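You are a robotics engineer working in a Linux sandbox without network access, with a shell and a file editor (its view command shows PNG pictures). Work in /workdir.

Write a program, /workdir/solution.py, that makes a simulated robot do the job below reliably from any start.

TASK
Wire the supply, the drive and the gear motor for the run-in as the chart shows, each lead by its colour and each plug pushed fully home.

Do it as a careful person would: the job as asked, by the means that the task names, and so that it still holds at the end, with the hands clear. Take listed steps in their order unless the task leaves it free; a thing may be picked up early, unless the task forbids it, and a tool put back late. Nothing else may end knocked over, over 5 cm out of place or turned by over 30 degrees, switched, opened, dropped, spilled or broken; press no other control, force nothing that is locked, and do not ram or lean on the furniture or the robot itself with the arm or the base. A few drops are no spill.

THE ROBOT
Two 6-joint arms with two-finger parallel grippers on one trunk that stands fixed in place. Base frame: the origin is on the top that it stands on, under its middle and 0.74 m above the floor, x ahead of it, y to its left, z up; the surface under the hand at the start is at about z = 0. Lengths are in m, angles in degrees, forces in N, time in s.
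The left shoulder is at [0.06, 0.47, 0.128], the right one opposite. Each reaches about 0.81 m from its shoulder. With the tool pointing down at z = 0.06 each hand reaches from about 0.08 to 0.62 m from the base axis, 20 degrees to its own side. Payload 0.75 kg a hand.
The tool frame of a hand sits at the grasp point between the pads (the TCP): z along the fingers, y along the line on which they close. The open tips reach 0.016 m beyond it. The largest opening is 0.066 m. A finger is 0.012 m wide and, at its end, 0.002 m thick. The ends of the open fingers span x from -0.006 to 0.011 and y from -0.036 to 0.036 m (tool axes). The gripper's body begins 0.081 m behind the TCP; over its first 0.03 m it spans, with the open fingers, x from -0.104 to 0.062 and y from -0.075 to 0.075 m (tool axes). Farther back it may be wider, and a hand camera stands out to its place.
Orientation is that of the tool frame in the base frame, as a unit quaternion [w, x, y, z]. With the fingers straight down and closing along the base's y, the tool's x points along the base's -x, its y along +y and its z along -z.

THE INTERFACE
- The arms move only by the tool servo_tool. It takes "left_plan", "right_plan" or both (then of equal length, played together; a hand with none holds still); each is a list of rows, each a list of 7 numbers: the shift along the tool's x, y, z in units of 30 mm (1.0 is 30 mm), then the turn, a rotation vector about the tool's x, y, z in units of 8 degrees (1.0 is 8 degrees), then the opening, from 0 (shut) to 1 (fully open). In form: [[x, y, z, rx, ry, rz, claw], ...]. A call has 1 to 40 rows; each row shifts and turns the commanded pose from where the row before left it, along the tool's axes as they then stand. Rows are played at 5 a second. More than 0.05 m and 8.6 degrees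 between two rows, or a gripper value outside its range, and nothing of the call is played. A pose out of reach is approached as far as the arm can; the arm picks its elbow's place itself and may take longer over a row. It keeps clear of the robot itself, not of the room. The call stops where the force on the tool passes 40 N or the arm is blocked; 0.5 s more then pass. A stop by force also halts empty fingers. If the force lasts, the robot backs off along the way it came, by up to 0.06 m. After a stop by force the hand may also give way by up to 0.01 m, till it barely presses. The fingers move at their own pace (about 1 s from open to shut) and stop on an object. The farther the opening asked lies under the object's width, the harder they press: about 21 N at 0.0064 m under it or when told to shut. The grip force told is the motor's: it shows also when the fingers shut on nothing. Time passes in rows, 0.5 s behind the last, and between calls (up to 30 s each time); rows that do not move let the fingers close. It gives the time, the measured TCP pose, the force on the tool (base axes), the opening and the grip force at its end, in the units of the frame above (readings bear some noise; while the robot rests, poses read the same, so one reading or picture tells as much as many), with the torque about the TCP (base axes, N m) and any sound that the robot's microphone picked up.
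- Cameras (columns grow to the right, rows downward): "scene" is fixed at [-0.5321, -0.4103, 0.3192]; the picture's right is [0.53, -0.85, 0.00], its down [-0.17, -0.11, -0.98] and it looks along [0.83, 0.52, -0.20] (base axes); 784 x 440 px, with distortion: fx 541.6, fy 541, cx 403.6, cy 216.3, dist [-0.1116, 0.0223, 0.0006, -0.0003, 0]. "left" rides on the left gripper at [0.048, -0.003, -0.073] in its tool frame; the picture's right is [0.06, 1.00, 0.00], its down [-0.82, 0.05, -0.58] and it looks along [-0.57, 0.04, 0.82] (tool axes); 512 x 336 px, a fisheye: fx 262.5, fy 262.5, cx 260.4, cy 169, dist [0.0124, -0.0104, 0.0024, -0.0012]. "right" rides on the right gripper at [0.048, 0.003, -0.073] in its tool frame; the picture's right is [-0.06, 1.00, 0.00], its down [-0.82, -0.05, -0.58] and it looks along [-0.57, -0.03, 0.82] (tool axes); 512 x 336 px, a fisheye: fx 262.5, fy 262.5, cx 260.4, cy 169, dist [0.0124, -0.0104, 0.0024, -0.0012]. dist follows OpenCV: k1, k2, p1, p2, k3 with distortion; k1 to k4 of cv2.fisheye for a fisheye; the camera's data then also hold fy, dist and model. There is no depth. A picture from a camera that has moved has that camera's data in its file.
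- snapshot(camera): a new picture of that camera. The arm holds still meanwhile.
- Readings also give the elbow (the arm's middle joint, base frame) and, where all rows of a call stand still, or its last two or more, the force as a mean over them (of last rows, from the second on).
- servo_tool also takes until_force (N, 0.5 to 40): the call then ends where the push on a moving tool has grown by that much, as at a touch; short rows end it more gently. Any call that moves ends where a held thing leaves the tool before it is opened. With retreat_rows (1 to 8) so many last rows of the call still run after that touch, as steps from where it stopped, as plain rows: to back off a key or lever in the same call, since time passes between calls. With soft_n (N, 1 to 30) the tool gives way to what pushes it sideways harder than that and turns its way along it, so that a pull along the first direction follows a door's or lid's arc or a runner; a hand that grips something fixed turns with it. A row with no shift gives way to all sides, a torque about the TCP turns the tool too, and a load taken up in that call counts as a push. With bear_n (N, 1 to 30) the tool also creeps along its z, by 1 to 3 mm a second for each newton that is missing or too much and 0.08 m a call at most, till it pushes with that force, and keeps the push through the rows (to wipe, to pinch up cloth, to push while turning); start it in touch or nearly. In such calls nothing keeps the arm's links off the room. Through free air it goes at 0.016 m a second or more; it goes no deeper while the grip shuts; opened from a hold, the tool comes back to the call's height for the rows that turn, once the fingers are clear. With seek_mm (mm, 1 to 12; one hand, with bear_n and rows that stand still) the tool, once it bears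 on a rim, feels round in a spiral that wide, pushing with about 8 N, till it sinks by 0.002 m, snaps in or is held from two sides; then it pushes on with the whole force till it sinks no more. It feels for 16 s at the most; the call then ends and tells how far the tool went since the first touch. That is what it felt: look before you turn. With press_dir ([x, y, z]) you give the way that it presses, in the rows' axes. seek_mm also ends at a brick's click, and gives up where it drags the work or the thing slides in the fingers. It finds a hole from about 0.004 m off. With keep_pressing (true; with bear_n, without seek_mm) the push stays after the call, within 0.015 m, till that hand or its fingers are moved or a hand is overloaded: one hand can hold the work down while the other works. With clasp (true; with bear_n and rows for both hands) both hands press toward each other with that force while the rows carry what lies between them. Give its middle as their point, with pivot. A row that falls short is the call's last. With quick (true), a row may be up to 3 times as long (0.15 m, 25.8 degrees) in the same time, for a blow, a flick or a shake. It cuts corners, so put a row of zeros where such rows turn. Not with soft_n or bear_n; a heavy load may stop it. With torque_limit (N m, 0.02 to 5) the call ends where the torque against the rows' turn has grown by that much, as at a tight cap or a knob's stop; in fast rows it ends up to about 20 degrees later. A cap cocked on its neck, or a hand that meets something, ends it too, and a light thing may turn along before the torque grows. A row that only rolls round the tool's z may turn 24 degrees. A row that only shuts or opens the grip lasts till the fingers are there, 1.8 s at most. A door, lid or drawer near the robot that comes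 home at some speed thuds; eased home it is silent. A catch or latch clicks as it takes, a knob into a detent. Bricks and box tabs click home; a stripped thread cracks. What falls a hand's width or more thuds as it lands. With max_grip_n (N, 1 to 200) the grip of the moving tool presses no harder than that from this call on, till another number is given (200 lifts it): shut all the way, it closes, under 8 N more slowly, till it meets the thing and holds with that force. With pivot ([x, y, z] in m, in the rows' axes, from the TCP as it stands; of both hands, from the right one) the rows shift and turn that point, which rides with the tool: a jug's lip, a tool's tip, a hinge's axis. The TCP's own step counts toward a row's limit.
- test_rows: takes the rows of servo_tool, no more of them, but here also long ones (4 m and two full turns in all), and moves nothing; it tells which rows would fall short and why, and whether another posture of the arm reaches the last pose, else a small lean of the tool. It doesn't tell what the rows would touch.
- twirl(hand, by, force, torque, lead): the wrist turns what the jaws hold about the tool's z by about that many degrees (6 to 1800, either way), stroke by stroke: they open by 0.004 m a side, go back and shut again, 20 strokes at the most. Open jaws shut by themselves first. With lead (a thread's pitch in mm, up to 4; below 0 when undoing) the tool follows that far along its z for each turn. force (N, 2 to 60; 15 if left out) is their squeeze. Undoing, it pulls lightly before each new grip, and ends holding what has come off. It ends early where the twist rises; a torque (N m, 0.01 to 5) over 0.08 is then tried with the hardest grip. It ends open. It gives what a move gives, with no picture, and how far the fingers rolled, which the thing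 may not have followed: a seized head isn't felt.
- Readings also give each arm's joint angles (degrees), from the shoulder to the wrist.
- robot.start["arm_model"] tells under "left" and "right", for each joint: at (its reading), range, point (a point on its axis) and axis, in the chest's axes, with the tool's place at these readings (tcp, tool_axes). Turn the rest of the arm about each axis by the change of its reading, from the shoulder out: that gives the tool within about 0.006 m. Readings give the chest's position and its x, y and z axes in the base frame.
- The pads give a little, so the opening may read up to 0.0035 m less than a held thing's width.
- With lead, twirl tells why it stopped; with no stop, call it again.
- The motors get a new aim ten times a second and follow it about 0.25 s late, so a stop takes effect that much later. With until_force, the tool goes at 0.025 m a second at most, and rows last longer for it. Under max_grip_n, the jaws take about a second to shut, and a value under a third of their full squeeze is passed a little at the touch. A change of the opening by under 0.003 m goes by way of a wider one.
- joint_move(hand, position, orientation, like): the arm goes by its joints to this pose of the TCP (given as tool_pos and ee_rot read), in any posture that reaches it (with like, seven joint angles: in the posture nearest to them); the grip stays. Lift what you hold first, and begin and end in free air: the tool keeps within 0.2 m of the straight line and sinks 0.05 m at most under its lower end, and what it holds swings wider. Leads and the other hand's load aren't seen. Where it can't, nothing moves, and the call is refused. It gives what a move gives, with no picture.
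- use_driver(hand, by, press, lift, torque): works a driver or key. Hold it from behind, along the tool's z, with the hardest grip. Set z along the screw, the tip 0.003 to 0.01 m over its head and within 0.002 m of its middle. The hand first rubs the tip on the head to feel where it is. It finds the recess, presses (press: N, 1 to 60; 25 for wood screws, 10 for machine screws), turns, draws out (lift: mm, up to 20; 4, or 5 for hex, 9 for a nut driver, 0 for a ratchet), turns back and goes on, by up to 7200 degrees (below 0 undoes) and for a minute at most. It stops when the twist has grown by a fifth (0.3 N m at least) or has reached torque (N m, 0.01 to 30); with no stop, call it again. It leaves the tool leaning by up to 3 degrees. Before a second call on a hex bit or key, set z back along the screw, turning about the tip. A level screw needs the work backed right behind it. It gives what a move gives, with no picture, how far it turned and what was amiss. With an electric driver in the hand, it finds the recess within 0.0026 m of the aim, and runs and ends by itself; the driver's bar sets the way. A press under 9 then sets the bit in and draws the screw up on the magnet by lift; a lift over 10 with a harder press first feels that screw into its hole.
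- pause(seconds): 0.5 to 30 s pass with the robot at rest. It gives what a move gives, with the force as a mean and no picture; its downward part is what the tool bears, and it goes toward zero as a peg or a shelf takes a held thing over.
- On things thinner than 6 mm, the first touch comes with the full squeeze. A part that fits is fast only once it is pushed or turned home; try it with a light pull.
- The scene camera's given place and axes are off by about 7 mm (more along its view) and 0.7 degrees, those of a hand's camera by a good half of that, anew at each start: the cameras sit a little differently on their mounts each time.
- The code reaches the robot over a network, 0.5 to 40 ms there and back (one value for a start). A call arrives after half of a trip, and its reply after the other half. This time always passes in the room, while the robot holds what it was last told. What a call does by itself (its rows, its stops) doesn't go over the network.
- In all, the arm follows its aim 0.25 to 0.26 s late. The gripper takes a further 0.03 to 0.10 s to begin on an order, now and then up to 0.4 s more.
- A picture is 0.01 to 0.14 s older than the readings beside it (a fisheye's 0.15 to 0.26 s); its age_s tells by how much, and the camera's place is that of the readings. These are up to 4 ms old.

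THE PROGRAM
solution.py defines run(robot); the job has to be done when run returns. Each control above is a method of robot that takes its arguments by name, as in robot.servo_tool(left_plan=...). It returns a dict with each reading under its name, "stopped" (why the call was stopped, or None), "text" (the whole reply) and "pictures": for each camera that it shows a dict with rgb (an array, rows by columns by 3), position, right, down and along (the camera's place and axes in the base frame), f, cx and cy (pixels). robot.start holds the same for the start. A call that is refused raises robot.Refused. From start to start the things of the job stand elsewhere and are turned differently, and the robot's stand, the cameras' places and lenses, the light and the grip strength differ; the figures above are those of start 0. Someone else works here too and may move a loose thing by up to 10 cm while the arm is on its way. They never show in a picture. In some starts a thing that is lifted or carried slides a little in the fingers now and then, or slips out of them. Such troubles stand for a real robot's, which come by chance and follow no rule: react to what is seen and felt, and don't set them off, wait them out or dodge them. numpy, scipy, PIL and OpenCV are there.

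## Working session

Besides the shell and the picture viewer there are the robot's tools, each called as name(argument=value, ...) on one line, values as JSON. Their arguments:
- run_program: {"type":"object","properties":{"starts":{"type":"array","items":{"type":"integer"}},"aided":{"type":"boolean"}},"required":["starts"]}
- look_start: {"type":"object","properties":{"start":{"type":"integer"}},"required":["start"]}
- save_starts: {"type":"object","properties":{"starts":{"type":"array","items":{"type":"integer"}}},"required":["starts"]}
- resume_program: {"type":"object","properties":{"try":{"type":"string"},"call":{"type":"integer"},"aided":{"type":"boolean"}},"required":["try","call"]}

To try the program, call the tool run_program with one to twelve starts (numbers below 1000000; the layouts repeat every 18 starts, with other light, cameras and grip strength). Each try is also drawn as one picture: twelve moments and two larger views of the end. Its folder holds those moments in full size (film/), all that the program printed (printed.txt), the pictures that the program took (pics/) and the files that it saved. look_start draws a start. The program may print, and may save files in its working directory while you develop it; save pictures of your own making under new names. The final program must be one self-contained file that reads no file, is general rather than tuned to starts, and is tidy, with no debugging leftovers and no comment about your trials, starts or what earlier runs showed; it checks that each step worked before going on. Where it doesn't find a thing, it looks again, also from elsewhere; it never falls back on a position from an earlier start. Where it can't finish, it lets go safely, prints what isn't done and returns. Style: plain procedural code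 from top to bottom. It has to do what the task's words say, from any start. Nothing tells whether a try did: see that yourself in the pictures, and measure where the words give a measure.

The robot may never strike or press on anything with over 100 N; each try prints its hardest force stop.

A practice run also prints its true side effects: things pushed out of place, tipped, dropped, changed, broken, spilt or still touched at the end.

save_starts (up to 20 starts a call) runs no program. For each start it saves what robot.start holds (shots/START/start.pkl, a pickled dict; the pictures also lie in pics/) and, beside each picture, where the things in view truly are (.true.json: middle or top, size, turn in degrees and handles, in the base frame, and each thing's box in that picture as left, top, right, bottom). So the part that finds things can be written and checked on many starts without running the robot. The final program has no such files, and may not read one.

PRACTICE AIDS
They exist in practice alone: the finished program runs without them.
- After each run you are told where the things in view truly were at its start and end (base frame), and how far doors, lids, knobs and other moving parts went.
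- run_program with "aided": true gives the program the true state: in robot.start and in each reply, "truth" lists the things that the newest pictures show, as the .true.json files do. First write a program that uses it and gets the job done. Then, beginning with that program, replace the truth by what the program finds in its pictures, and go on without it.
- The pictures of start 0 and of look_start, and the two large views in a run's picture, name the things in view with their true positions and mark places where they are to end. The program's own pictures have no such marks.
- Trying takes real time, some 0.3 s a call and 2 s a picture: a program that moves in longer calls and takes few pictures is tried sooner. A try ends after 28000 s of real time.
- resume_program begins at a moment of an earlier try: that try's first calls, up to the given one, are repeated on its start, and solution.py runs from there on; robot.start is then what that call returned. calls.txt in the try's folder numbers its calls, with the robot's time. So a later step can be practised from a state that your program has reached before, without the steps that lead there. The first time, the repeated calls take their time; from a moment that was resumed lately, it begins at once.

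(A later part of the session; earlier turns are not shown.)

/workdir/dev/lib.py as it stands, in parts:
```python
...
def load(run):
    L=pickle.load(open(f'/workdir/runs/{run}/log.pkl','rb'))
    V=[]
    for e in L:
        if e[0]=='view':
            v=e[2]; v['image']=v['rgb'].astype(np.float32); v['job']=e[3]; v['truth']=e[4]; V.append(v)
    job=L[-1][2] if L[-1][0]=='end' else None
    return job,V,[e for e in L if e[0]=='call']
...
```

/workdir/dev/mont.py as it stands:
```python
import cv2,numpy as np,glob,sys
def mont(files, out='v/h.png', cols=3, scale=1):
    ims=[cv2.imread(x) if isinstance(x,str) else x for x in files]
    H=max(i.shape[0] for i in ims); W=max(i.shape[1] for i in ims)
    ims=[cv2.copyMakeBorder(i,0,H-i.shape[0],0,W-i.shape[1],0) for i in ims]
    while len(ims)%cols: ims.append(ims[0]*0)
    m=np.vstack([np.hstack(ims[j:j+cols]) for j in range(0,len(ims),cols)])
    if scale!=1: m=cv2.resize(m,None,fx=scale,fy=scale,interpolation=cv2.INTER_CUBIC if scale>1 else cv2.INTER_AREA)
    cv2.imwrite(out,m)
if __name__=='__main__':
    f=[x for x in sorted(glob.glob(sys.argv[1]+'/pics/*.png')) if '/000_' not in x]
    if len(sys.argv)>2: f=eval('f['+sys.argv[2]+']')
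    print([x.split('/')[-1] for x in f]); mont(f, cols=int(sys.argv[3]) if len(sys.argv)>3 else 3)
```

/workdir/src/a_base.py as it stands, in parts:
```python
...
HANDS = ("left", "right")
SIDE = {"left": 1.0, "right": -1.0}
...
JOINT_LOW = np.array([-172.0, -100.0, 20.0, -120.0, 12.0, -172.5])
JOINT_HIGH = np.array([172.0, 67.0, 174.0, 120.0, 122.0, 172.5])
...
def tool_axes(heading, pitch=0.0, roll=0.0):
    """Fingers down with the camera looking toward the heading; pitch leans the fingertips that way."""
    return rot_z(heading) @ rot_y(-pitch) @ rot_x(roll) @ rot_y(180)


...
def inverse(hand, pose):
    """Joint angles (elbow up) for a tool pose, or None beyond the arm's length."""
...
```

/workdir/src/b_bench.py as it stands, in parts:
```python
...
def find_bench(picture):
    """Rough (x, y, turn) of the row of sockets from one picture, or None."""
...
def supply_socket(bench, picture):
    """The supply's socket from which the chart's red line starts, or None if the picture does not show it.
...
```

View /workdir/v/sc0.png

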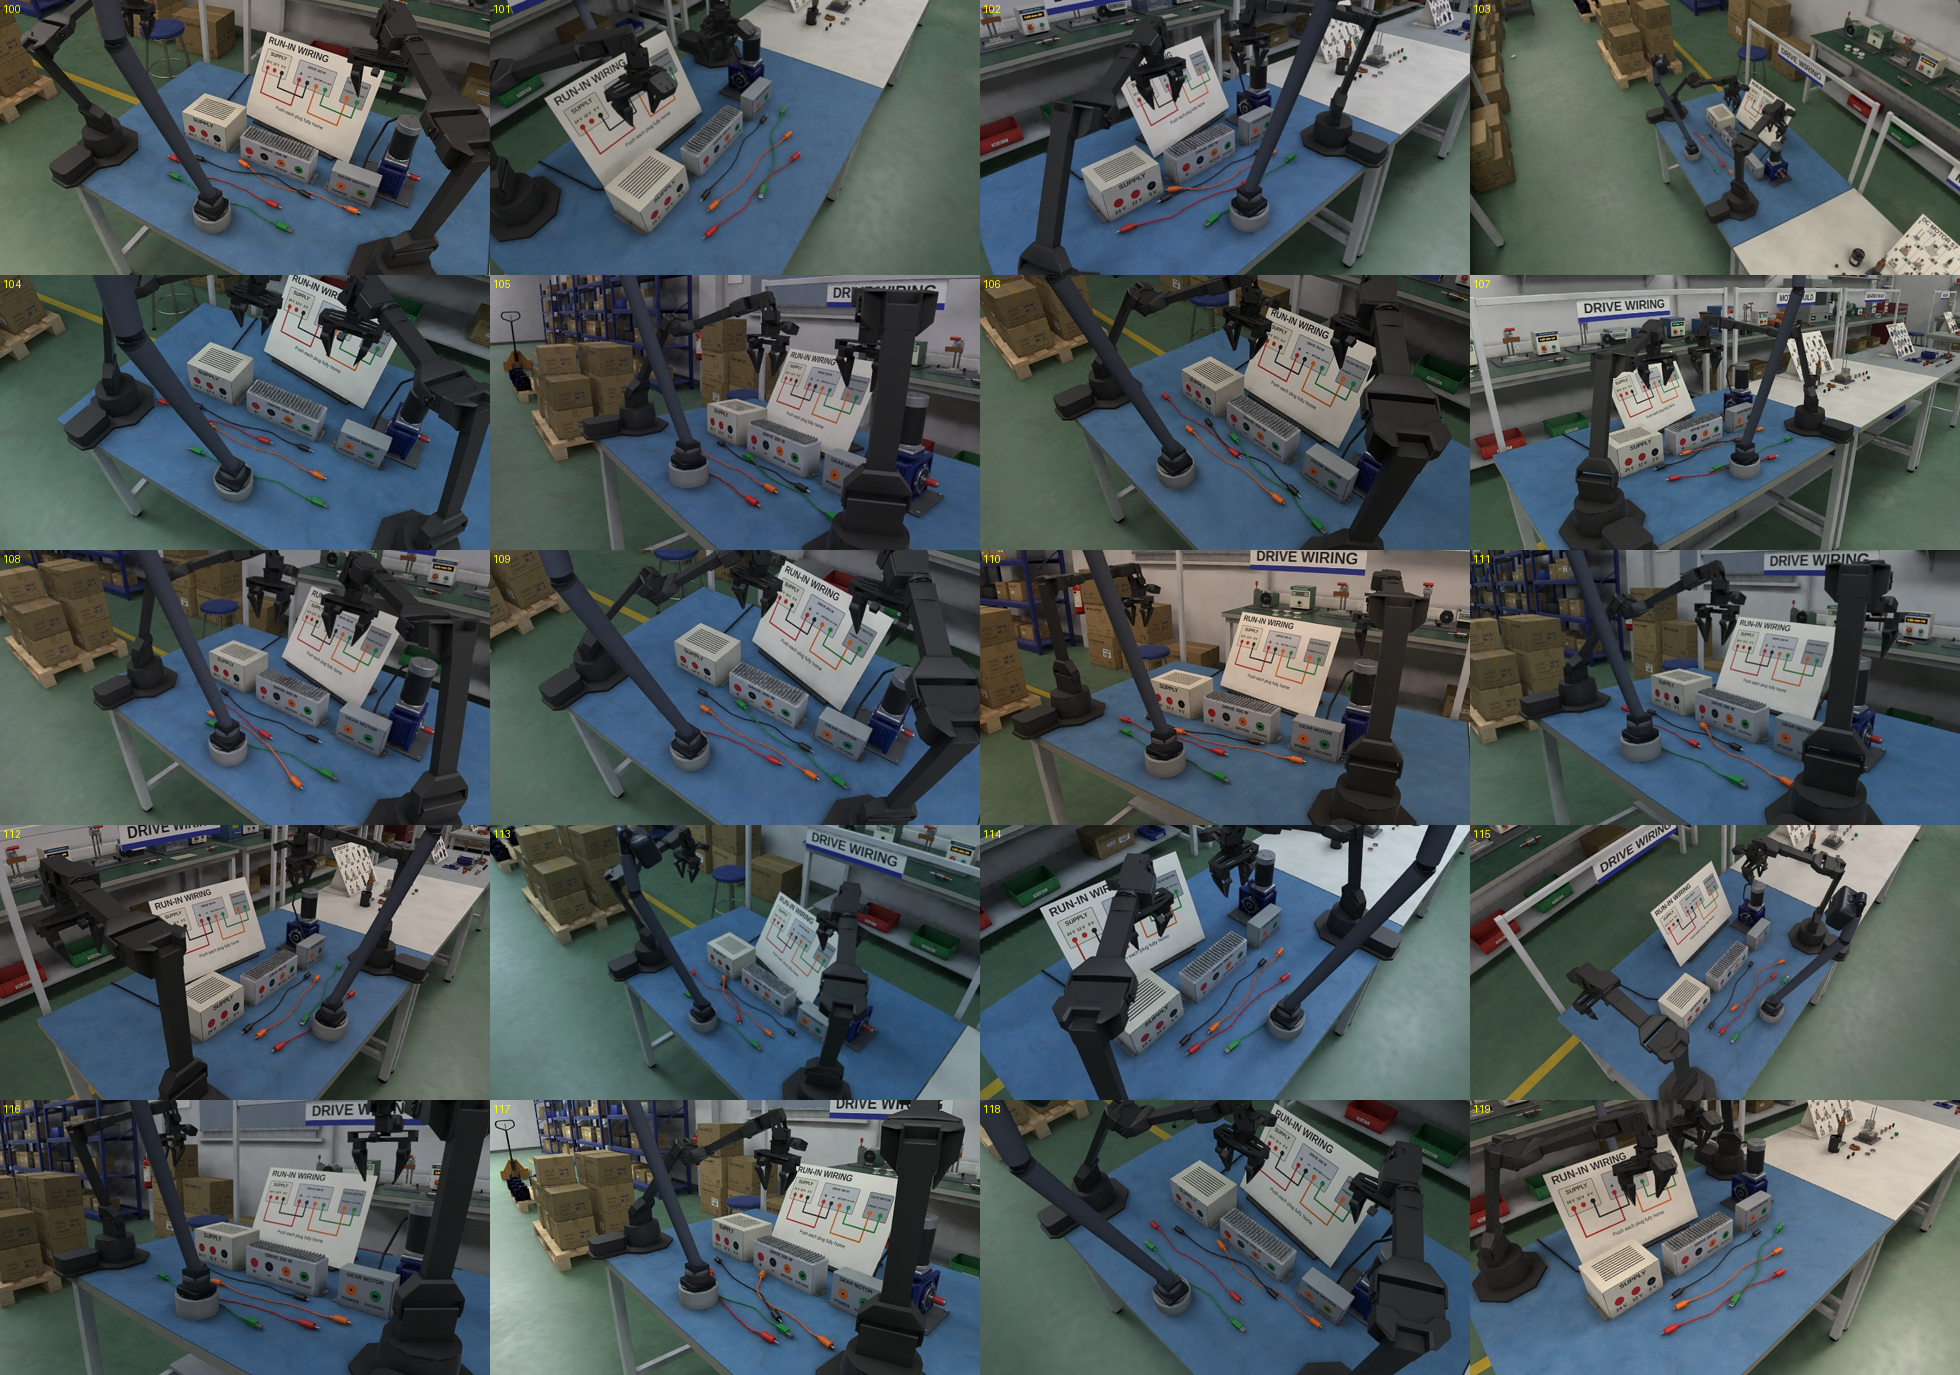

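save_starts(starts=[120,121,122,123,124,125,126,127,128,129,130,131,132,133,134,135,136,137,138,139])

```text
shots/120: start.pkl, pics/000_scene.true.json, pics/000_right.true.json, pics/000_left.true.json
shots/121: start.pkl, pics/000_scene.true.json, pics/000_right.true.json, pics/000_left.true.json
shots/122: start.pkl, pics/000_scene.true.json, pics/000_right.true.json, pics/000_left.true.json
shots/123: start.pkl, pics/000_scene.true.json, pics/000_right.true.json, pics/000_left.true.json
shots/124: start.pkl, pics/000_scene.true.json, pics/000_right.true.json, pics/000_left.true.json
shots/125: start.pkl, pics/000_scene.true.json, pics/000_right.true.json, pics/000_left.true.json
shots/126: start.pkl, pics/000_scene.true.json, pics/000_right.true.json, pics/000_left.true.json
shots/127: start.pkl, pics/000_scene.true.json, pics/000_right.true.json, pics/000_left.true.json
shots/128: start.pkl, pics/000_scene.true.json, pics/000_right.true.json, pics/000_left.true.json
shots/129: start.pkl, pics/000_scene.true.json, pics/000_right.true.json, pics/000_left.true.json
shots/130: start.pkl, pics/000_scene.true.json, pics/000_right.true.json, pics/000_left.true.json
shots/131: start.pkl, pics/000_scene.true.json, pics/000_right.true.json, pics/000_left.true.json
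shots/132: start.pkl, pics/000_scene.true.json, pics/000_right.true.json, pics/000_left.true.json
shots/133: start.pkl, pics/000_scene.true.json, pics/000_right.true.json, pics/000_left.true.json
shots/134: start.pkl, pics/000_scene.true.json, pics/000_right.true.json, pics/000_left.true.json
shots/135: start.pkl, pics/000_scene.true.json, pics/000_right.true.json, pics/000_left.true.json
shots/136: start.pkl, pics/000_scene.true.json, pics/000_right.true.json, pics/000_left.true.json
shots/137: start.pkl, pics/000_scene.true.json, pics/000_right.true.json, pics/000_left.true.json
shots/138: start.pkl, pics/000_scene.true.json, pics/000_right.true.json, pics/000_left.true.json
shots/139: start.pkl, pics/000_scene.true.json, pics/000_right.true.json, pics/000_left.true.json
```

save_starts(starts=[140,141,142,143,144,145,146,147,148,149,150,151,152,153,154,155,156,157,158,23])

```text
shots/140: start.pkl, pics/000_scene.true.json, pics/000_right.true.json, pics/000_left.true.json
shots/141: start.pkl, pics/000_scene.true.json, pics/000_right.true.json, pics/000_left.true.json
shots/142: start.pkl, pics/000_scene.true.json, pics/000_right.true.json, pics/000_left.true.json
shots/143: start.pkl, pics/000_scene.true.json, pics/000_right.true.json, pics/000_left.true.json
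shots/144: start.pkl, pics/000_scene.true.json, pics/000_right.true.json, pics/000_left.true.json
shots/145: start.pkl, pics/000_scene.true.json, pics/000_right.true.json, pics/000_left.true.json
shots/146: start.pkl, pics/000_scene.true.json, pics/000_right.true.json, pics/000_left.true.json
shots/147: start.pkl, pics/000_scene.true.json, pics/000_right.true.json, pics/000_left.true.json
shots/148: start.pkl, pics/000_scene.true.json, pics/000_right.true.json, pics/000_left.true.json
shots/149: start.pkl, pics/000_scene.true.json, pics/000_right.true.json, pics/000_left.true.json
shots/150: start.pkl, pics/000_scene.true.json, pics/000_right.true.json, pics/000_left.true.json
shots/151: start.pkl, pics/000_scene.true.json, pics/000_right.true.json, pics/000_left.true.json
shots/152: start.pkl, pics/000_scene.true.json, pics/000_right.true.json, pics/000_left.true.json
shots/153: start.pkl, pics/000_scene.true.json, pics/000_right.true.json, pics/000_left.true.json
shots/154: start.pkl, pics/000_scene.true.json, pics/000_right.true.json, pics/000_left.true.json
shots/155: start.pkl, pics/000_scene.true.json, pics/000_right.true.json, pics/000_left.true.json
shots/156: start.pkl, pics/000_scene.true.json, pics/000_right.true.json, pics/000_left.true.json
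shots/157: start.pkl, pics/000_scene.true.json, pics/000_right.true.json, pics/000_left.true.json
shots/158: start.pkl, pics/000_scene.true.json, pics/000_right.true.json, pics/000_left.true.json
shots/23: start.pkl, pics/000_scene.true.json, pics/000_right.true.json, pics/000_left.true.json
```

```bash
cd /workdir; export OMP_NUM_THREADS=1; cat > /tmp/tc.py <<'E'
import sys,os; sys.path.insert(0,'/workdir/dev')
from lib import *
for s in sorted(int(d) for d in os.listdir('shots')):
    if s<120 and s not in(23,103): continue
    st=pickle.load(open('shots/%d/start.pkl'%s,'rb')); p=st['pictures']['scene']; b=find_bench(p)
    print(s,s%18,np.array(p['position']),b,None if b is None else supply_socket(b,p), np.array(st['left_tool_pos']), np.array(st['right_tool_pos']))
E
timeout 300 python3 /tmp/tc.py
```

```text
23 5 [-0.047  0.703  1.14 ] None None [0.29  0.02  0.252] [ 0.348 -0.371  0.301]
103 13 [-0.58  -1.477  1.506] None None [0.289 0.026 0.253] [ 0.354 -0.329  0.281]
120 12 [-0.596  0.429  0.449] [ 0.23  -0.06   0.326] 24 V [0.29  0.02  0.252] [ 0.331 -0.256  0.255]
121 13 [-0.292  0.437  0.902] [ 0.222 -0.052 -0.811] 24 V [0.301 0.47  0.327] [ 0.283 -0.308  0.351]
122 14 [-0.378 -0.562  0.365] [ 0.238 -0.001  0.069] 24 V [0.317 0.158 0.254] [ 0.323 -0.146  0.254]
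123 15 [-0.379 -0.669  0.542] [ 0.218 -0.06  -0.37 ] 24 V [0.288 0.037 0.253] [ 0.283 -0.213  0.323]
124 16 [-0.435  0.727  1.189] [ 0.244 -0.059  0.393] 24 V [0.397 0.471 0.301] [ 0.283 -0.213  0.304]
125 17 [-0.42   0.584  0.33 ] [ 0.243 -0.009  1.109] 24 V [0.334 0.118 0.254] [ 0.275 -0.093  0.297]
126 0 [-0.23  -0.468  0.734] [ 0.231 -0.008 -0.329] None [0.317 0.16  0.255] [ 0.33  -0.129  0.254]
127 1 [-0.631 -0.447  0.429] [ 0.224 -0.057  0.311] 24 V [0.396 0.47  0.251] [ 0.323 -0.266  0.256]
128 2 [-0.355 -0.46   0.693] [ 0.236 -0.066 -0.526] 24 V [0.29  0.026 0.252] [ 0.282 -0.309  0.311]
129 3 [-0.281 -0.448  0.846] [ 0.24  -0.065  1.055] 24 V [0.301 0.471 0.325] [ 0.312 -0.28   0.329]
130 4 [-0.417 -0.556  0.567] [ 0.23  -0.068  0.223] 24 V [0.3   0.47  0.326] [ 0.283 -0.308  0.334]
131 5 [-0.062  0.677  1.105] None None [0.289 0.023 0.252] [ 0.355 -0.274  0.255]
132 6 [-0.275  0.718  1.102] [ 0.221 -0.003 -0.183] 24 V [0.268 0.111 0.284] [ 0.31  -0.171  0.255]
133 7 [-0.341 -0.733  0.432] [ 0.241 -0.061 -0.538] 24 V [0.3   0.47  0.326] [ 0.272 -0.227  0.333]
134 8 [-0.483  0.835  1.395] [ 0.242 -0.067 -0.249] 24 V [0.289 0.028 0.253] [ 0.326 -0.305  0.256]
135 9 [-0.069  0.601  0.96 ] None None [0.396 0.469 0.25 ] [ 0.301 -0.291  0.255]
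136 10 [-0.249 -0.521  0.741] [ 0.23  -0.072 -0.014] 24 V [0.288 0.034 0.253] [ 0.307 -0.284  0.309]
137 11 [ 0.862 -0.434  0.857] [  0.412  -0.002 179.606] 24 V [0.323 0.148 0.254] [ 0.333 -0.119  0.254]
138 12 [-0.387  0.538  0.66 ] [ 0.254 -0.068  0.218] 24 V [0.289 0.028 0.252] [ 0.303 -0.289  0.344]
139 13 [-0.11   0.037  0.973] [ 0.228 -0.054 -0.291] 24 V [0.289 0.029 0.253] [ 0.334 -0.253  0.256]
140 14 [-0.364 -0.534  0.474] [ 0.218 -0.02  -0.218] 24 V [0.263 0.124 0.301] [ 0.329 -0.132  0.277]
141 15 [-0.297 -0.757  0.479] [ 0.243 -0.051 -0.005] 24 V [0.351 0.055 0.253] [ 0.297 -0.294  0.351]
142 16 [-0.462  0.694  0.985] [ 0.246 -0.05   0.428] None [0.29  0.019 0.254] [ 0.312 -0.279  0.256]
143 17 [-0.431  0.56   0.381] [ 0.233 -0.001  0.915] 24 V [0.316 0.16  0.254] [ 0.328 -0.132  0.254]
144 0 [-0.579 -0.301  0.377] [ 0.226 -0.005  0.548] 24 V [0.34  0.101 0.253] [ 0.309 -0.173  0.255]
145 1 [-0.293 -0.353  0.848] [ 0.247 -0.062 -0.602] None [0.289 0.028 0.252] [ 0.405 -0.344  0.255]
146 2 [-0.4   -0.417  0.682] [ 0.232 -0.048  0.326] None [0.29  0.016 0.25 ] [ 0.309 -0.281  0.309]
147 3 [-0.066 -0.297  0.965] None None [0.35  0.056 0.253] [ 0.304 -0.286  0.335]
148 4 [-0.334 -0.596  0.632] [ 0.22  -0.057  0.226] 24 V [0.29  0.022 0.253] [ 0.33  -0.256  0.255]
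149 5 [-0.334 -0.533  0.651] [ 0.231 -0.053 -0.451] 24 V [0.287 0.041 0.253] [ 0.282 -0.31   0.359]
150 6 [-0.272 -0.747  0.372] [ 0.234 -0.014  0.365] 24 V [0.339 0.103 0.253] [ 0.313 -0.165  0.254]
151 7 [-0.337 -0.702  0.525] [ 0.231 -0.053  0.939] 24 V [0.397 0.469 0.302] [ 0.273 -0.226  0.307]
152 8 [-0.518 -0.507  0.54 ] [ 0.254 -0.034  0.577] 24 V [0.397 0.47  0.303] [ 0.288 -0.304  0.307]
153 9 [-0.259  0.491  0.676] [ 0.24  -0.059 -0.661] None [0.29  0.017 0.253] [ 0.327 -0.262  0.296]
154 10 [-0.347 -0.552  0.626] [ 0.233 -0.054  0.417] 24 V [0.289 0.024 0.253] [ 0.295 -0.297  0.256]
155 11 [ 0.893 -0.456  0.822] [  0.397   0.014 180.267] 24 V [0.326 0.139 0.254] [ 0.323 -0.145  0.254]
156 12 [-0.348  0.402  0.959] [ 0.233 -0.047 -0.066] 24 V [0.397 0.47  0.251] [ 0.291 -0.302  0.255]
157 13 [-0.292 -0.691  0.553] [ 0.239 -0.071  0.192] 24 V [0.397 0.47  0.298] [ 0.315 -0.275  0.301]
158 14 [-0.433 -0.521  0.319] [ 0.228 -0.007 -0.617] 24 V [0.326 0.14  0.253] [ 0.307 -0.176  0.254]
```

```bash
cd /workdir; cat src/c_move.py src/d_calib.py src/f_route.py
```

```text
# ---------------------------------------------------------------- moving the arms

def take_reading(job, reply):
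    """Keep the joint angles (sharpened by the finer reading of the tool's place) and the grip of both arms."""
    for hand in HANDS:
        q = np.delete(np.array(reply[hand + "_joint angles"], float), 2)
        slope = jacobian(hand, q)[:3]
        miss = reply[hand + "_tool_pos"] - forward(hand, q)[0]
        job[hand]["q"] = q + slope.T @ np.linalg.solve(slope @ slope.T + 0.003 ** 2 * np.eye(3), miss)
        job[hand]["opening"] = reply[hand + "_opening"]
        job[hand]["force"] = np.array(reply.get(hand + "_mean force", reply[hand + "_wrist_force"]), float)


def footing(hand, bench, errors):
    """The pose that takes places worked out from an arm's joints into the bench frame."""
    tilt = turn([errors[15], errors[16], 0.0])
    return compose(invert(bench_pose(bench)), (shoulder(hand) - tilt @ shoulder(hand) + errors[12:15], tilt))


def tool(job, hand, q=None):
    """The true pose of the tool in the bench frame."""
    arm = job[hand]
    return compose(arm["footing"], forward(hand, (arm["q"] if q is None else q) + arm["errors"][:6]))


def joints_for(job, hand, pose):
    """The joint readings at which the tool truly has this pose, or None where the arm cannot."""
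    q = inverse(hand, compose(invert(job[hand]["footing"]), pose))
    if q is None:
        return None
    q = q - job[hand]["errors"][:6]
    return q if np.all(q > JOINT_LOW) and np.all(q < JOINT_HIGH) else None


def friction_band(hand, q):
    """How far each joint's command leads it at rest under its load, and how much more it takes to move it."""
    out = np.hypot(*(arm_chain(hand, q)[1] - shoulder(hand))[:2])
    return np.array([0.0, 0.25 - 3.2 * out, -0.45, -0.1, 0.0, 0.0]), np.array([0.11, 0.3 + 1.7 * out, 0.32, 0.04, 0.04, 0.04])


def send(job, hand, aims, opening=None, rest=1):
    """Play commanded joint angles as rows and wait; True if the arm was not stopped."""
    arm = job[hand]
    arm["claw"] = arm["claw"] if opening is None else float(np.clip(opening / FULL_OPENING, 0, 1))
    rows, last = [], forward(hand, arm["aim"])
    for aim in aims:
        goal = forward(hand, aim)
        spin = turn_of(last[1].T @ goal[1])
        parts = int(max(np.linalg.norm(goal[0] - last[0]) / 0.045, np.linalg.norm(spin) / 8.2)) + 1
        for part in range(parts):
            axes = last[1] @ turn(spin * part / parts)
            rows.append([*(axes.T @ (goal[0] - last[0]) / parts / 0.03), *(spin / parts / 8), arm["claw"]])
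        last, arm["aim"] = goal, aim
    rows += [[0.0] * 6 + [arm["claw"]]] * rest
    for first in range(0, len(rows), 40):
        reply = job["robot"].servo_tool(**{hand + "_plan": np.array(rows[first:first + 40]).tolist()})
        take_reading(job, reply)
        job["heard"] += " " + str(reply.get("heard", ""))
        if reply["stopped"] or any("out of reach" in key for key in reply):
            arm["aim"] = arm["q"].copy()
            arm["unsure"] = not (reply["stopped"] and "now the measured one" in reply["stopped"])
            return False
    return True


def follow(job, hand, path, opening=None, rest=1, learn=0.7):
    """Lead the joints through these angles, each command ahead by the joint's friction, and learn that friction.

    The motors' aims follow a command only once it is some way off, so the wrist rolls a little before the last one.
    """
    arm = job[hand]
    aims, last, way = [], arm["q"], np.zeros(6, int)
    for q in path:
        way = np.where(abs(q - last) > 0.02, np.sign(q - last), way).astype(int)
        sag, friction = friction_band(hand, q)
        aims.append(q + sag + way * friction + arm["lag"][0] + way * arm["lag"][1])
        last = q
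    free = send(job, hand, aims[:-1] + [aims[-1] + [0, 0, 0, 0, 0, ROLL_BACK], aims[-1]], opening, rest)
    if free:
        miss = learn * np.clip(last - arm["q"], -0.6, 0.6)
        arm["lag"] += [miss * np.r_[0.7 * abs(way[:3]), 1, 1, 0.5], miss * np.r_[0.3 * way[:3], 0, 0, 0]]
        arm["lag"] = np.clip(arm["lag"], [[-1.2], [-0.08]], [[1.2], [0.3]])
    return free


def wound_heading(job, hand, q):
    """The tool's heading, counted on beyond half a turn as the wrist rolls."""
    rough = SIDE[hand] * (q[5] - q[0]) - job["bench"][2]
    return rough + wrap(tool_angles(tool(job, hand, q)[1])[0] - rough)


def straight_path(job, hand, start, goal, step=0.02):
    """Joint angles along the straight line between two sets of joint angles, or None where it leaves the reach."""
    ends = []
    for q in (start, goal):
        place, axes = tool(job, hand, q)
        ends.append(np.r_[place, wound_heading(job, hand, q), tool_angles(axes)[1:]])
    change = ends[1] - ends[0]
    count = int(max(np.linalg.norm(change[:3]) / step, np.linalg.norm(change[3:]) / 7.0)) + 1
    path = []
    for k in range(1, count):
        between = ends[0] + change * k / count
        path.append(joints_for(job, hand, (between[:3], tool_axes(*between[3:]))))
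    return None if any(q is None for q in path) else path + [goal]


def nudge_for(job, hand, pose, point):
    """The joint step that brings a point of the tool to its place in this pose; the angles count for less."""
    arm = job[hand]
    now = tool(job, hand)
    to_bench = arm["footing"][1]
    slope = jacobian(hand, arm["q"] + arm["errors"][:6])
    spin = to_bench @ slope[3:]
    shift = to_bench @ slope[:3] + np.cross(np.radians(spin.T), now[1] @ point).T
    miss = np.r_[(apply(pose, point) - apply(now, point)) / 0.0003, turn_of(pose[1] @ now[1].T) / 0.6]
    slope = np.vstack([shift / 0.0003, spin / 0.6])
    return np.linalg.solve(slope.T @ slope + 0.05 * np.eye(6), slope.T @ miss)


ROLL_BACK = 1.6


# ---------------------------------------------------------------- calibration on the sockets

def camera_in_tool(arm, errors=None):
    errors = arm["errors"] if errors is None else errors
    return arm["mount"][0] + errors[6:9], arm["mount"][1] @ turn(errors[9:12])


def camera_of(job, view, bench=None, errors=None):
    """The true pose in the bench frame of the camera that took a view."""
    arm = job[view["hand"]]
    errors = arm["errors"] if errors is None else errors
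    foot = arm["footing"] if bench is None else footing(view["hand"], bench, errors)
    return compose(foot, compose(forward(view["hand"], view["q"] + errors[:6]), camera_in_tool(arm, errors)))


def look(job, hand):
    view = dict(job["robot"].snapshot(camera=hand)["pictures"][hand])
    view.update(hand=hand, q=job[hand]["q"].copy(), opening=job[hand]["opening"])
    view["image"] = np.asarray(view["rgb"], np.float32)
    view["open"] = finger_distance(job, view)
    return view


def finger_outlines(opening, corners=None):
    """The outlines of both fingers as their camera sees them, in the tool's frame."""
    outline = FINGER_OUTLINE[:corners] + [0, opening / 2, 0]
    points = np.concatenate([np.linspace(a, b, 4, endpoint=False) + (b - a) / 8 for a, b in zip(outline, outline[1:])])
    return np.array([points, points * [1, -1, 1]])


def finger_distance(job, view):
    """For each pixel, how far it lies from the fingers and the dark corners of the picture."""
    arm = job[view["hand"]]
    rows, columns = np.indices(view["rgb"].shape[:2])
    clear = (np.hypot(columns - view["cx"], rows - view["cy"]) < 1.11 * view["f"]).astype(np.uint8)
    for outline in project(view, apply(invert(camera_in_tool(arm)), finger_outlines(view["opening"]))):
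        cv2.fillPoly(clear, [np.round(outline).astype(np.int32)], 0)
    return cv2.distanceTransform(clear, cv2.DIST_L2, 3) - (0 if arm["fingers"] else 14)


def finger_edges(job, views):
    """Points on the outline of the open fingers, from the brightest value of each pixel in these views."""
    view = dict(views[-1], image=np.max([view["image"] for view in views], axis=0))
    points = finger_outlines(view["opening"], 4)
    pixels = project(view, apply(invert(camera_in_tool(job[view["hand"]])), points))
    normals = unit(np.gradient(pixels, axis=1)[..., ::-1] * [1, -1]) * [[[1]], [[-1]]]
    edges = []
    for finger, outline, outward in zip(points, pixels, normals):
        shifts = np.stack(np.meshgrid(*[np.arange(-30, 31.0)] * 2), axis=-1).reshape(-1, 1, 2)
        bright = ramp(view["image"].max(axis=-1), 45, 80)
        step = (sample(bright, outline + shifts + 3 * outward) - sample(bright, outline + shifts - 3 * outward)).sum(axis=1)
        found, rating = find_edges(view, outline + shifts[np.argmax(step)], outward, 5,
                                   lambda inner, outer: ramp(outer.max(axis=-1) / (inner.max(axis=-1) + 1), 1.3, 1.6))
        edges.append((finger[rating > 0.5], found[rating > 0.5], outward[rating > 0.5]))
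    return [view] + [np.concatenate(pair) for pair in zip(*edges)]


def find_edges(view, pixels, normals, reach, is_edge):
    """Along each outward normal, the sub-pixel place of the nearest step from a thing to its surroundings.

    is_edge(inner, outer) rates the colours on both sides of a step from 0 to 1.  Gives the places and their ratings.
    """
    steps = np.arange(-reach - 3, reach + 3.01, 0.5)
    profile = sample(view["image"], pixels[:, None] + normals[:, None] * steps[:, None])
    inner, outer = (profile[:, 1:-11] + profile[:, :-12]) / 2, (profile[:, 11:-1] + profile[:, 12:]) / 2
    rating = is_edge(inner, outer)
    sharpness = np.linalg.norm(profile[:, 8:-4] - profile[:, 4:-8], axis=-1)
    best = np.argmax(rating * sharpness * (1 - 0.4 * abs(steps[6:-6]) / reach), axis=1)
    each = np.arange(len(pixels))
    inner, outer = inner[each, best], outer[each, best]
    window = profile[each[:, None], best[:, None] + np.arange(2, 11)]
    across = outer - inner
    weights = across + 2.0 * (across @ [0.3, 0.59, 0.11])[:, None] * [0.9, 1.77, 0.33]
    share = ((window - inner[:, None]) * weights[:, None]).sum(-1) / ((across * weights).sum(-1)[:, None] + 1e-6)
    places = pixels + normals * (steps[6:-6][best] + 2.25 - 0.5 * np.clip(share, -0.2, 1.2).sum(axis=1))[:, None]
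    return places, rating[each, best] * ramp(np.linalg.norm(across, axis=-1), 8, 20) * inside(view, places, 4)


def disc_rim(name, count=32, radius=DISC_RADIUS):
    angles = np.arange(count) * 2 * np.pi / count
    return socket_place(name) + radius * np.c_[0 * angles, np.cos(angles), np.sin(angles)]


def outline_normals(outline):
    along = np.roll(outline, -1, axis=0) - np.roll(outline, 1, axis=0)
    normals = unit(along[:, ::-1] * [1, -1])
    return normals * np.sign((normals * (outline - outline.mean(axis=0))).sum())


def face_likeness(rgb):
    top, low = rgb.max(axis=-1), rgb.min(axis=-1)
    return ramp((top - low) / (top + 10), 0.42, 0.3) * ramp(rgb[..., 1], 26, 40)


def disc_edges(view, camera, search):
    """Points of the discs' rims, their pixels and normals; search is how many pixels the camera may be off."""
    to_camera, rims = invert(camera), {}
    for name in SOCKETS:
        sight = camera[0] - socket_place(name)
        outline = project(view, apply(to_camera, disc_rim(name)))
        if -unit(sight)[0] > 0.22 and np.linalg.norm(sight) < 0.42 and inside(view, outline.mean(axis=0), 0):
            rims[name] = outline
    scores = {}
    for name, outline in rims.items():
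        middle = outline.mean(axis=0)
        shifts = np.stack(np.meshgrid(*[np.arange(-search, search + 1.0)] * 2), axis=-1)[..., None, :]
        like = likeness(view["image"], SOCKETS[name][0]) * (view["open"] > 1)
        inner = sample(like, middle + 0.72 * (outline[::2] - middle) + shifts)
        outer = sample(face_likeness(view["image"]) * (1 - like), middle + 1.3 * (outline[::2] - middle) + shifts)
        scores[name] = (inner * outer).mean(axis=-1)
    found = []
    if scores:
        together = sum(ndimage.maximum_filter(score, 1 + search // 3) ** 2 for score in scores.values())
        near = together > together.max() - 1e-6
        near = ndimage.binary_dilation(near, np.ones((3, 3)), iterations=1 + search // 5)
    for name, score in scores.items():
        score = ndimage.gaussian_filter(score, 1.0) * near
        row, column = np.unravel_index(np.argmax(score), score.shape)
        if score[row, column] < (0.5 if search > 8 else 0.2):
            continue
        colour, normals = SOCKETS[name][0], outline_normals(rims[name])
        pixels, rating = find_edges(
            view, rims[name] + [column - search, row - search], normals, 3,
            lambda inner, outer: likeness(inner, colour) * face_likeness(outer) * ramp(outer[..., 1] / (inner.min(axis=-1) + 4), 1.4, 2))
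        good = (rating > 0.5) & (sample(view["open"], pixels) > 4)
        if good.sum() >= 9:
            found.append((name, disc_rim(name)[good], pixels[good], normals[good]))
    return found


def edge_misses(view, to_camera, points, pixels, normals):
    return ((project(view, apply(to_camera, points)) - pixels) * normals).sum(axis=-1)


def disc_misses(view, camera, discs):
    points, pixels, normals = (np.concatenate([disc[k] for disc in discs]) for k in (1, 2, 3))
    return edge_misses(view, invert(camera), points, pixels, normals)


def calibrate(job):
    """Fit the bench's place, the joints' zero errors and the cameras' mounts to all views of the discs."""
    views = [view for view in job["views"] if view["discs"]]
    spread = np.r_[0.015, 0.015, 1.0, np.tile(np.r_[0.8, 0.8, 0.8, 2.0, 2.0, 3.0, [0.004] * 3, [0.3] * 3, [0.002] * 3, 0.25, 0.25, 0.3], 2)]
    whiteners = []

    def misses(x, view, wobble=0.0):
        errors = x[3:].reshape(2, -1)[HANDS.index(view["hand"])]
        return disc_misses(view, camera_of(job, dict(view, q=view["q"] + wobble), x[:3], errors), view["discs"]) + errors[17]

    def residual(x):
        parts = [whitener @ misses(x, view) for whitener, view in zip(whiteners, views)]
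        for hand, errors in zip(HANDS, x[3:].reshape(2, -1)):
            if job[hand]["fingers"]:
                view, *edges = job[hand]["fingers"]
                parts.append(edge_misses(view, invert(camera_in_tool(job[hand], errors)), *edges) / 0.7)
        return np.concatenate(parts + [np.zeros(0)])

    x = np.r_[job["bench"], job["left"]["errors"], job["right"]["errors"]]
    for view in views:
        slope = np.array([misses(x, view, step) - misses(x, view) for step in np.eye(6) * JOINT_WOBBLE])
        sizes, ways = np.linalg.eigh(slope.T @ slope + EDGE_NOISE ** 2 * np.eye(slope.shape[1]))
        whiteners.append((ways / np.sqrt(sizes)) @ ways.T)
    x = least_squares(residual, x, np.r_[job["rough bench"], np.zeros(36)], spread, rounds=5)
    job["bench"] = x[:3]
    for hand, errors in zip(HANDS, x[3:].reshape(2, -1)):
        job[hand].update(errors=errors, footing=footing(hand, x[:3], errors))


JOINT_WOBBLE = 0.05
EDGE_NOISE = 0.4
FINGER_OUTLINE = np.array([[-0.0197, 0.0051, -0.035], [-0.0018, 0.0, 0.0152], [0.0085, 0.0, 0.0162], [0.0186, 0.023, -0.035],
                           [0.0252, 0.0254, -0.0435], [0.0274, 0.027, -0.054], [0.0178, 0.0275, -0.059], [0.0174, 0.028, -0.085],
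                           [-0.037, 0.01, -0.085], [-0.0197, 0.0051, -0.035]])


# ---------------------------------------------------------------- keeping clear

def hand_balls(opening):
    """Balls (middle in the tool's frame, radius) that cover the fingers, the gripper and the wrist."""
    finger = np.array([[-0.004, 0.001, 0.014, 0.002], [0.004, 0.001, 0.014, 0.002], [0.001, 0.005, 0.002, 0.007],
                       [0.0, 0.008, -0.013, 0.011], [-0.001, 0.012, -0.032, 0.016], [0.0, 0.011, -0.055, 0.02]])
    finger[:, 1] += opening / 2
    body = [[0, y, -0.1, 0.025] for y in (-0.055, -0.02, 0.02, 0.055)]
    body += [[x, 0, -0.11, 0.032] for x in (-0.08, -0.045, 0.04)] + [[0.048, 0, -0.085, 0.024]]
    return np.vstack([finger, finger * [1, -1, 1, 1], body, [[0, 0, -0.145, 0.04], [0, 0, -HAND_LENGTH, 0.04]]])


def arm_balls(job, hand, q, opening):
    """The balls of the hand with its load, of the elbow's flanks and, last, eight along the arm, in the bench frame."""
    elbow, wrist, pose = arm_chain(hand, q + job[hand]["errors"][:6])
    balls = np.vstack([*job[hand]["load"], hand_balls(opening)])
    flanks = elbow + np.outer([0.04, -0.04], rot_z(-SIDE[hand] * q[0])[:, 1])
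    links = np.vstack([flanks, np.linspace(wrist, elbow, 6)[1:], np.linspace(elbow, shoulder(hand), 5)[1:4]])
    return apply(job[hand]["footing"], np.vstack([apply(pose, balls[:, :3]), links])), np.r_[balls[:, 3], LINK_RADII]


def box_distance(points, boxes):
    beyond = np.maximum(boxes[:, 0] - points[..., None, :], points[..., None, :] - boxes[:, 1])
    return (np.linalg.norm(np.maximum(beyond, 0), axis=-1) + np.minimum(beyond.max(axis=-1), 0)).min(axis=-1)


def drum_distance(points, drums):
    off = np.linalg.norm(points[..., None, :2] - drums[:, :2], axis=-1) - drums[:, 2]
    above = points[..., 2:] - drums[:, 3]
    return (np.hypot(np.maximum(off, 0), np.maximum(above, 0)) + np.minimum(np.maximum(off, above), 0)).min(axis=-1)


def robot_distance(points):
    """Distance of points in the base frame from the robot's post and from the feet of the post and the arms."""
    post = np.hypot(points[..., 0] + POST_LEAN * (points[..., 2] - 0.085), points[..., 1]) - 0.022
    return np.minimum(post, drum_distance(points, ROBOT_FEET))


def device_distance(job, points):
    """Distance of points in the bench frame from the devices and from the plugs that are in."""
    plugs = [socket_place(name) + [[-0.045, -0.009, -0.009], [0, 0.009, 0.009]] for name in job["plugged"]]
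    return np.minimum(box_distance(points, np.array(list(BOXES) + plugs)), drum_distance(points, MOTOR_DRUM))


def clearance(job, hand, q, opening):
    """The least gap between an arm and the things around it; only the fingers may come down to the bench.

    The robot keeps clear of itself by its own readings.
    """
    points, radii = arm_balls(job, hand, q, opening)
    other, pose, balls = HANDS[hand == "left"], forward(hand, q), hand_balls(opening)
    others, other_radii = arm_balls(job, other, job[other]["q"], FULL_OPENING)
    chart = np.max([0.087 - points @ CHART_NORMAL, points[:, 2] - 0.29, abs(points[:, 1]) - 0.33], axis=0)
    return min((device_distance(job, points) - radii).min(), (chart - radii)[:-3].min(),
               (points[:, 2] - radii)[radii > 0.02].min() - 0.012,
               (robot_distance(apply(pose, balls[:, :3])) - balls[:, 3]).min(),
               robot_distance(apply(bench_pose(job["bench"]), points[-8:-3])).min() - 0.07,
               (np.linalg.norm(points[:, None] - others, axis=-1) - radii[:, None] - other_radii).min() - 0.02)


def feasible(job, hand, pose, opening, margin):
    """Joint angles for a pose that is in reach and clear by the margin, else None."""
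    q = joints_for(job, hand, pose)
    if q is None or np.min([q - JOINT_LOW, JOINT_HIGH - q]) < min(3.0, 600 * margin):
        return None
    return q if clearance(job, hand, q, opening) >= margin else None


def softness(q):
    """A cost for an elbow that is nearly straight."""
    return 3 * ramp(q[2], 65, 30)


def ways_round(job, hand, start, goal):
    """Lists of joint angles to pass between two postures: straight, then ever higher and wider."""
    yield []
    ends = [tool(job, hand, q) for q in (start, goal)]
    for height in (0.11, 0.17, 0.24, 0.33):
        lifted = [(np.r_[place[:2], max(place[2], height)], axes) for place, axes in ends]
        drawn = [(np.r_[np.clip(place[0], -0.13, -0.1), place[1:]], axes) for place, axes in lifted]
        for poses in (lifted[:1], lifted[1:], lifted, drawn, [lifted[0], *drawn, lifted[1]]):
            stops = [joints_for(job, hand, pose) for pose in poses]
            if all(q is not None for q in stops):
                yield stops
    for height in (0.2, 0.33):
        raised = [raised_posture(hand, q, height) for q in (start, goal)]
        yield raised
        yield [raised[0], np.r_[raised[0][:5], raised[1][5]], raised[1]]


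def ways_aside(job, hand, start, goal):
    """Ways that begin or end along the faces, for an arm that is too stretched to rise."""
    shift = [0, 0.12 * own_side(job, hand), 0.015]
    first, last = (joints_for(job, hand, moved(tool(job, hand, q), shift)) for q in (start, goal))
    if first is not None:
        yield from ([first] + stops for stops in ways_round(job, hand, first, goal))
    if last is not None:
        yield from (stops + [last] for stops in ways_round(job, hand, start, last))


def raised_posture(hand, q, height):
    """Fingers straight down at this height, with the same swing of the arm and roll of the wrist."""
    out = np.clip(np.hypot(*(arm_chain(hand, q)[1] - shoulder(hand))[:2]), 0.28, 0.4)
    plain = inverse(hand, (np.r_[shoulder(hand)[:2] + [out, 0], height], tool_axes(0)))
    return np.r_[q[0], plain[1:5], q[5]]


def route(job, hand, start, goal, opening, margin):
    """A clear path of joint angles from one posture to another, or None."""
    needed = min(margin, *(clearance(job, hand, q, opening) - 0.002 for q in (start, goal)))
    lowest = min(tool(job, hand, q)[0][2] for q in (start, goal)) - 0.005
    for stops in itertools.chain(ways_round(job, hand, start, goal), ways_aside(job, hand, start, goal)):
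        path = []
        for a, b in zip([start] + stops, stops + [goal]):
            leg = straight_path(job, hand, a, b)
            path += leg or list(np.linspace(a, b, int(abs(b - a).max() / 3) + 2)[1:])
        if all(clearance(job, hand, q, opening) >= needed and tool(job, hand, q)[0][2] > min(lowest, 0.1) for q in path):
            return path
    return None


def take_over(job, hand, rise=0.01):
    """Give the arm a known command just above where it stands."""
    place, axes = forward(hand, job[hand]["q"])
    aim = inverse(hand, (place + [0, 0, rise], axes))
    aim = job[hand]["q"] if aim is None else aim
    place, axes = forward(hand, aim)
    quaternion = np.roll(Rotation.from_matrix(axes).as_quat(), 1)
    try:
        take_reading(job, job["robot"].joint_move(hand=hand, position=place.tolist(), orientation=quaternion.tolist()))
    except job["robot"].Refused:
        aim = job[hand]["q"]
    job[hand].update(aim=aim.copy(), unsure=False)


def go(job, hand, goal, opening=None, margin=0.015):
    """Travel to these joint angles, if there are any, through free air; True if the arm got there."""
    arm = job[hand]
    for _ in range(0 if goal is None else 2):
        if arm["unsure"]:
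            take_over(job, hand)
        path = route(job, hand, arm["q"], goal, max(arm["opening"], opening or 0), margin)
        if path is None:
            return False
        if follow(job, hand, path, opening, rest=2):
            return True
        if arm["load"] and arm["opening"] < 0.008:
            break
    return False


def slide(job, hand, pose, opening=None, rest=1, learn=0.6):
    """Move the tool straight to a pose close by; True if it got there unhindered."""
    if job[hand]["unsure"]:
        take_over(job, hand, 0.0)
    goal = joints_for(job, hand, pose)
    path = None if goal is None else straight_path(job, hand, job[hand]["q"], goal, 0.008)
    return path is not None and follow(job, hand, path, opening, rest, learn)


def park(job, hand):
    goal = raised_posture(hand, np.zeros(6), 0.32)
    return abs(job[hand]["q"] - goal).max() < 3 or go(job, hand, goal) or go(job, hand, goal, margin=0.002)


def work_with(job, hand):
    """Get the other arm out of this one's way."""
    park(job, HANDS[hand == "left"])
    job["working"] = hand


def nearest_posture(job, hand, place, heading, pitch, opening, margin):
    """Joint angles at or near a wished pose that are in reach and clear, or None."""
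    options = itertools.product((0, 0.03, -0.03, 0.06), (0, 0.04, -0.04, 0.08, -0.08), (0, 0.03, 0.06), (0, -15, 15, -30),
                                (0, 15, -15, 30, -30), (0, 25, -25))
    for *shift, lean, roll, swing in sorted(options, key=lambda x: np.linalg.norm(np.divide(x, [.03, .04, .03, 12, 15, 20]))):
        q = feasible(job, hand, (np.add(place, shift), tool_axes(heading + swing, pitch + lean, roll)), opening, margin)
        if q is not None and softness(q) < 2.5:
            return q
    return None


BOXES = np.array([[[0, 0.164, 0], [0.12, 0.334, 0.11]], [[0, -0.115, 0], [0.07, 0.115, 0.1]],
                  [[0, -0.305, 0], [0.05, -0.175, 0.097]], [[0.05, -0.41, 0], [0.18, -0.26, 0.14]]])
MOTOR_DRUM = np.array([[0.098, -0.322, 0.031, 0.262]])
LINK_RADII = (0.019, 0.019, 0.03, 0.025, 0.025, 0.03, 0.035, 0.027, 0.027, 0.027)
ROBOT_FEET = np.array([[0, 0, 0.057, 0.058], [-0.004, 0, 0.035, 0.085]] + [
    [x, y, radius, height] for y in (0.47, -0.47)
    for x, radius, height in ((0.066, 0.12, 0.012), (0.062, 0.112, 0.088), (0.06, 0.05, 0.17), (-0.08, 0.11, 0.08))])
POST_LEAN = 0.31
```

```bash
cd /workdir; export OMP_NUM_THREADS=1; cat dev/sub.py; cat dev/hook.py; cat dev/build.sh; cat /tmp/l.sh; cat > /tmp/s1.py <<'E'
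import sys,os; sys.path.insert(0,'/workdir/dev')
from lib import *
for hand in HANDS:
  for x,y,z,h,p,r in [(0.36,0.47,0.34,0,0,0),(0.08,0.17,0.33,0,20,0),(0.08,0.17,0.33,-15,20,0),(0.1,0.17,0.33,0,25,0),(0.56,0.3,0.33,-160,-25,0),(0.56,0.3,0.33,160,-25,0),(0.56,0.35,0.33,-150,-25,0),(0.58,0.35,0.33,-150,-30,0),(0.55,0.4,0.33,-140,-20,0)]:
    s=SIDE[hand]
    print(hand,(x,y,z,h,p),inverse(hand,(np.array([x,s*y,z]),tool_axes(s*h,p))))
print(JOINT_LOW,JOINT_HIGH)
E
python3 /tmp/s1.py
```

```text
def sub(f,*pairs):
    f='/workdir/'+f; s=open(f).read()
    for a,b in zip(pairs[::2],pairs[1::2]):
        assert a in s,(f,a)
        s=s.replace(a,b)
    open(f,'w').write(s)
def put(f,name,text):
    """replace the top-level function name by text"""
    import re
    f='/workdir/'+f; s=open(f).read()
    a=s.index('def %s('%name); m=re.search(r'\n\n\n(?=\S)',s[a:]); b=a+m.start() if m else len(s.rstrip('\n'))
    text=text.strip('\n')
    s=s[:a]+text+s[b:] if text else s[:a]+s[b+3:]
    open(f,'w').write(s)


# ---- dev only
import pickle, time, traceback
np.set_printoptions(precision=4, suppress=True, linewidth=200)
LOG = []
LAST = {}
class Proxy:
    def __init__(s, robot):
        s.r = robot; s.start = robot.start; s.Refused = robot.Refused; s.n = 0
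    def __getattr__(s, name):
        f = getattr(s.r, name)
        def call(**kw):
            s.n += 1
            r = f(**kw)
            if r.get('truth'): LAST['truth'] = r['truth']
            if 'time' in r: LAST['time'] = r['time']
            if name != 'snapshot':
                LAST['reply'] = r
                if name != 'test_rows': LAST['moved'] = s.n
                LOG.append(('call', s.n, name, kw, {k: v for k, v in r.items() if k not in ('pictures', 'truth')}))
                odd = [k for k in r if 'reach' in k or 'sound' in k or 'hear' in k or 'leant' in k]
                if r.get('stopped') or odd: say('   !! call', s.n + LAST.get('n0', 0), r.get('stopped'), [(k, r[k]) for k in odd])
            LAST['n'] = s.n
            return r
        return call
_look = look
import copy
NOTES = []
def say(*a): NOTES.append(' '.join(str(x) for x in a))
def note(*a): say('[%s]' % (LAST.get('n', 0) + LAST.get('n0', 0)), *a)
def show_held(pose):
    pose = compose((np.zeros(3), tool_axes(0)), pose)
    return (pose[0] * 1000).round(1), Rotation.from_matrix(pose[1]).as_euler('ZYX', degrees=True).round(1)
def show_grip(g):
    return g['hand'], g['colour'], g['socket'], 'cable' if g['cable'] else 'body', g['spot'][0][:2].round(3), round(heading_of(g['spot'])), 's/p/r', g['swing'], g['pitch'], g['roll'], 'open %.3f cost %.1f' % (g['opening'], g['cost'])
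def state(job, full=False):
    st = {k: copy.deepcopy(v) for k, v in job.items() if k not in ('robot', 'views', 'map', *HANDS)}
    st['views'] = []
    if full: st['map'] = {c: m.astype(np.float32) for c, m in job['map'].items()}
    for h in HANDS: st[h] = {k: (bool(v) if k == 'fingers' else copy.deepcopy(v)) for k, v in job[h].items()}
    return st
def look(job, hand):
    LAST['truth'] = None
    v = _look(job, hand)
    v['n'] = LAST['n']
    LOG.append(('view', LAST['n'], v, state(job), LAST['truth']))
    LAST['job'] = job
    return v
def checkpoint(job, **extra):
    st = state(job, True); st.update(extra)
    n = LAST.get('moved', 0) + LAST.get('n0', 0)
    pickle.dump(st, open('check%d.pkl' % n, 'wb')); say('checkpoint', n)
def restore(robot, run, n):
    job = pickle.load(open('/workdir/runs/%s/check%d.pkl' % (run, n), 'rb')); job['robot'] = robot; job.setdefault('last roll', 0); LAST['n0'] = n
    take_reading(job, robot.start)
    return job
def dump():
    open('notes.txt', 'w').write('\n'.join(NOTES) + '\n')
    out = [(e[0], e[1], {k: x for k, x in e[2].items() if k not in ('image', 'open')}, *e[3:]) if e[0] == 'view' else e for e in LOG]
    if 'job' in LAST: out.append(('end', LAST['n'], state(LAST['job'])))
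    pickle.dump(out, open('log.pkl', 'wb'))
_run = run
def run(robot):
    t = time.process_time()
    try:
        _run(Proxy(robot))
    except Exception:
        print(traceback.format_exc()[-1500:])
    finally:
        dump(); print('cpu %.0f s, robot time %s, calls %s' % (time.process_time() - t, LAST.get('time'), LAST.get('n')))
#!/bin/bash
# usage: build.sh [experiment.py ...]   (dev build with logging hook)
cd /workdir; cat src/*.py "$@" dev/hook.py > solution.py; python3 -c "import ast;ast.parse(open('solution.py').read())" && wc -l solution.py
#!/bin/bash
# short log
grep -v "^checkpoint\|   push\|held\|home?\|close fit\|  tip\|'snap'" runs/$1/notes.txt | sed 's/open 0.0.. //; s/ s\/p\/r//' | cut -c1-${2:-125}
left (0.36, 0.47, 0.34, 0, 0) [ -0.     -7.568  76.781  -0.    110.787  -0.   ]
left (0.08, 0.17, 0.33, 0, 20) [ 99.165  -8.242  81.942 -20.848 108.423  92.88 ]
left (0.08, 0.17, 0.33, -15, 20) [ 99.269 -11.609  85.391 -20.466 103.277  79.005]
left (0.1, 0.17, 0.33, 0, 25) [ 98.442  -8.71   83.758 -25.934 107.084  91.169]
left (0.56, 0.3, 0.33, -160, -25) [  25.312   33.412   23.144  -18.085  104.566 -142.199]
left (0.56, 0.3, 0.33, 160, -25) [ 18.545  23.419  40.615   0.615  90.972 178.692]
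left (0.56, 0.35, 0.33, -150, -25) [  20.816   28.506   31.988  -19.594  102.356 -136.324]
left (0.58, 0.35, 0.33, -150, -30) [  21.418   30.626   30.012  -23.297   98.793 -136.417]
left (0.55, 0.4, 0.33, -140, -20) [  14.598   28.258   30.947  -17.057  108.113 -132.55 ]
right (0.36, 0.47, 0.34, 0, 0) [  0.     -7.568  76.781   0.    110.787   0.   ]
right (0.08, 0.17, 0.33, 0, 20) [ 99.165  -8.242  81.942 -20.848 108.423  92.88 ]
right (0.08, 0.17, 0.33, -15, 20) [ 99.269 -11.609  85.391 -20.466 103.277  79.005]
right (0.1, 0.17, 0.33, 0, 25) [ 98.442  -8.71   83.758 -25.934 107.084  91.169]
right (0.56, 0.3, 0.33, -160, -25) [  25.312   33.412   23.144  -18.085  104.566 -142.199]
right (0.56, 0.3, 0.33, 160, -25) [ 18.545  23.419  40.615   0.615  90.972 178.692]
right (0.56, 0.35, 0.33, -150, -25) [  20.816   28.506   31.988  -19.594  102.356 -136.324]
right (0.58, 0.35, 0.33, -150, -30) [  21.418   30.626   30.012  -23.297   98.793 -136.417]
right (0.55, 0.4, 0.33, -140, -20) [  14.598   28.258   30.947  -17.057  108.113 -132.55 ]
[-172.  -100.    20.  -120.    12.  -172.5] [172.   67.  174.  120.  122.  172.5]
```

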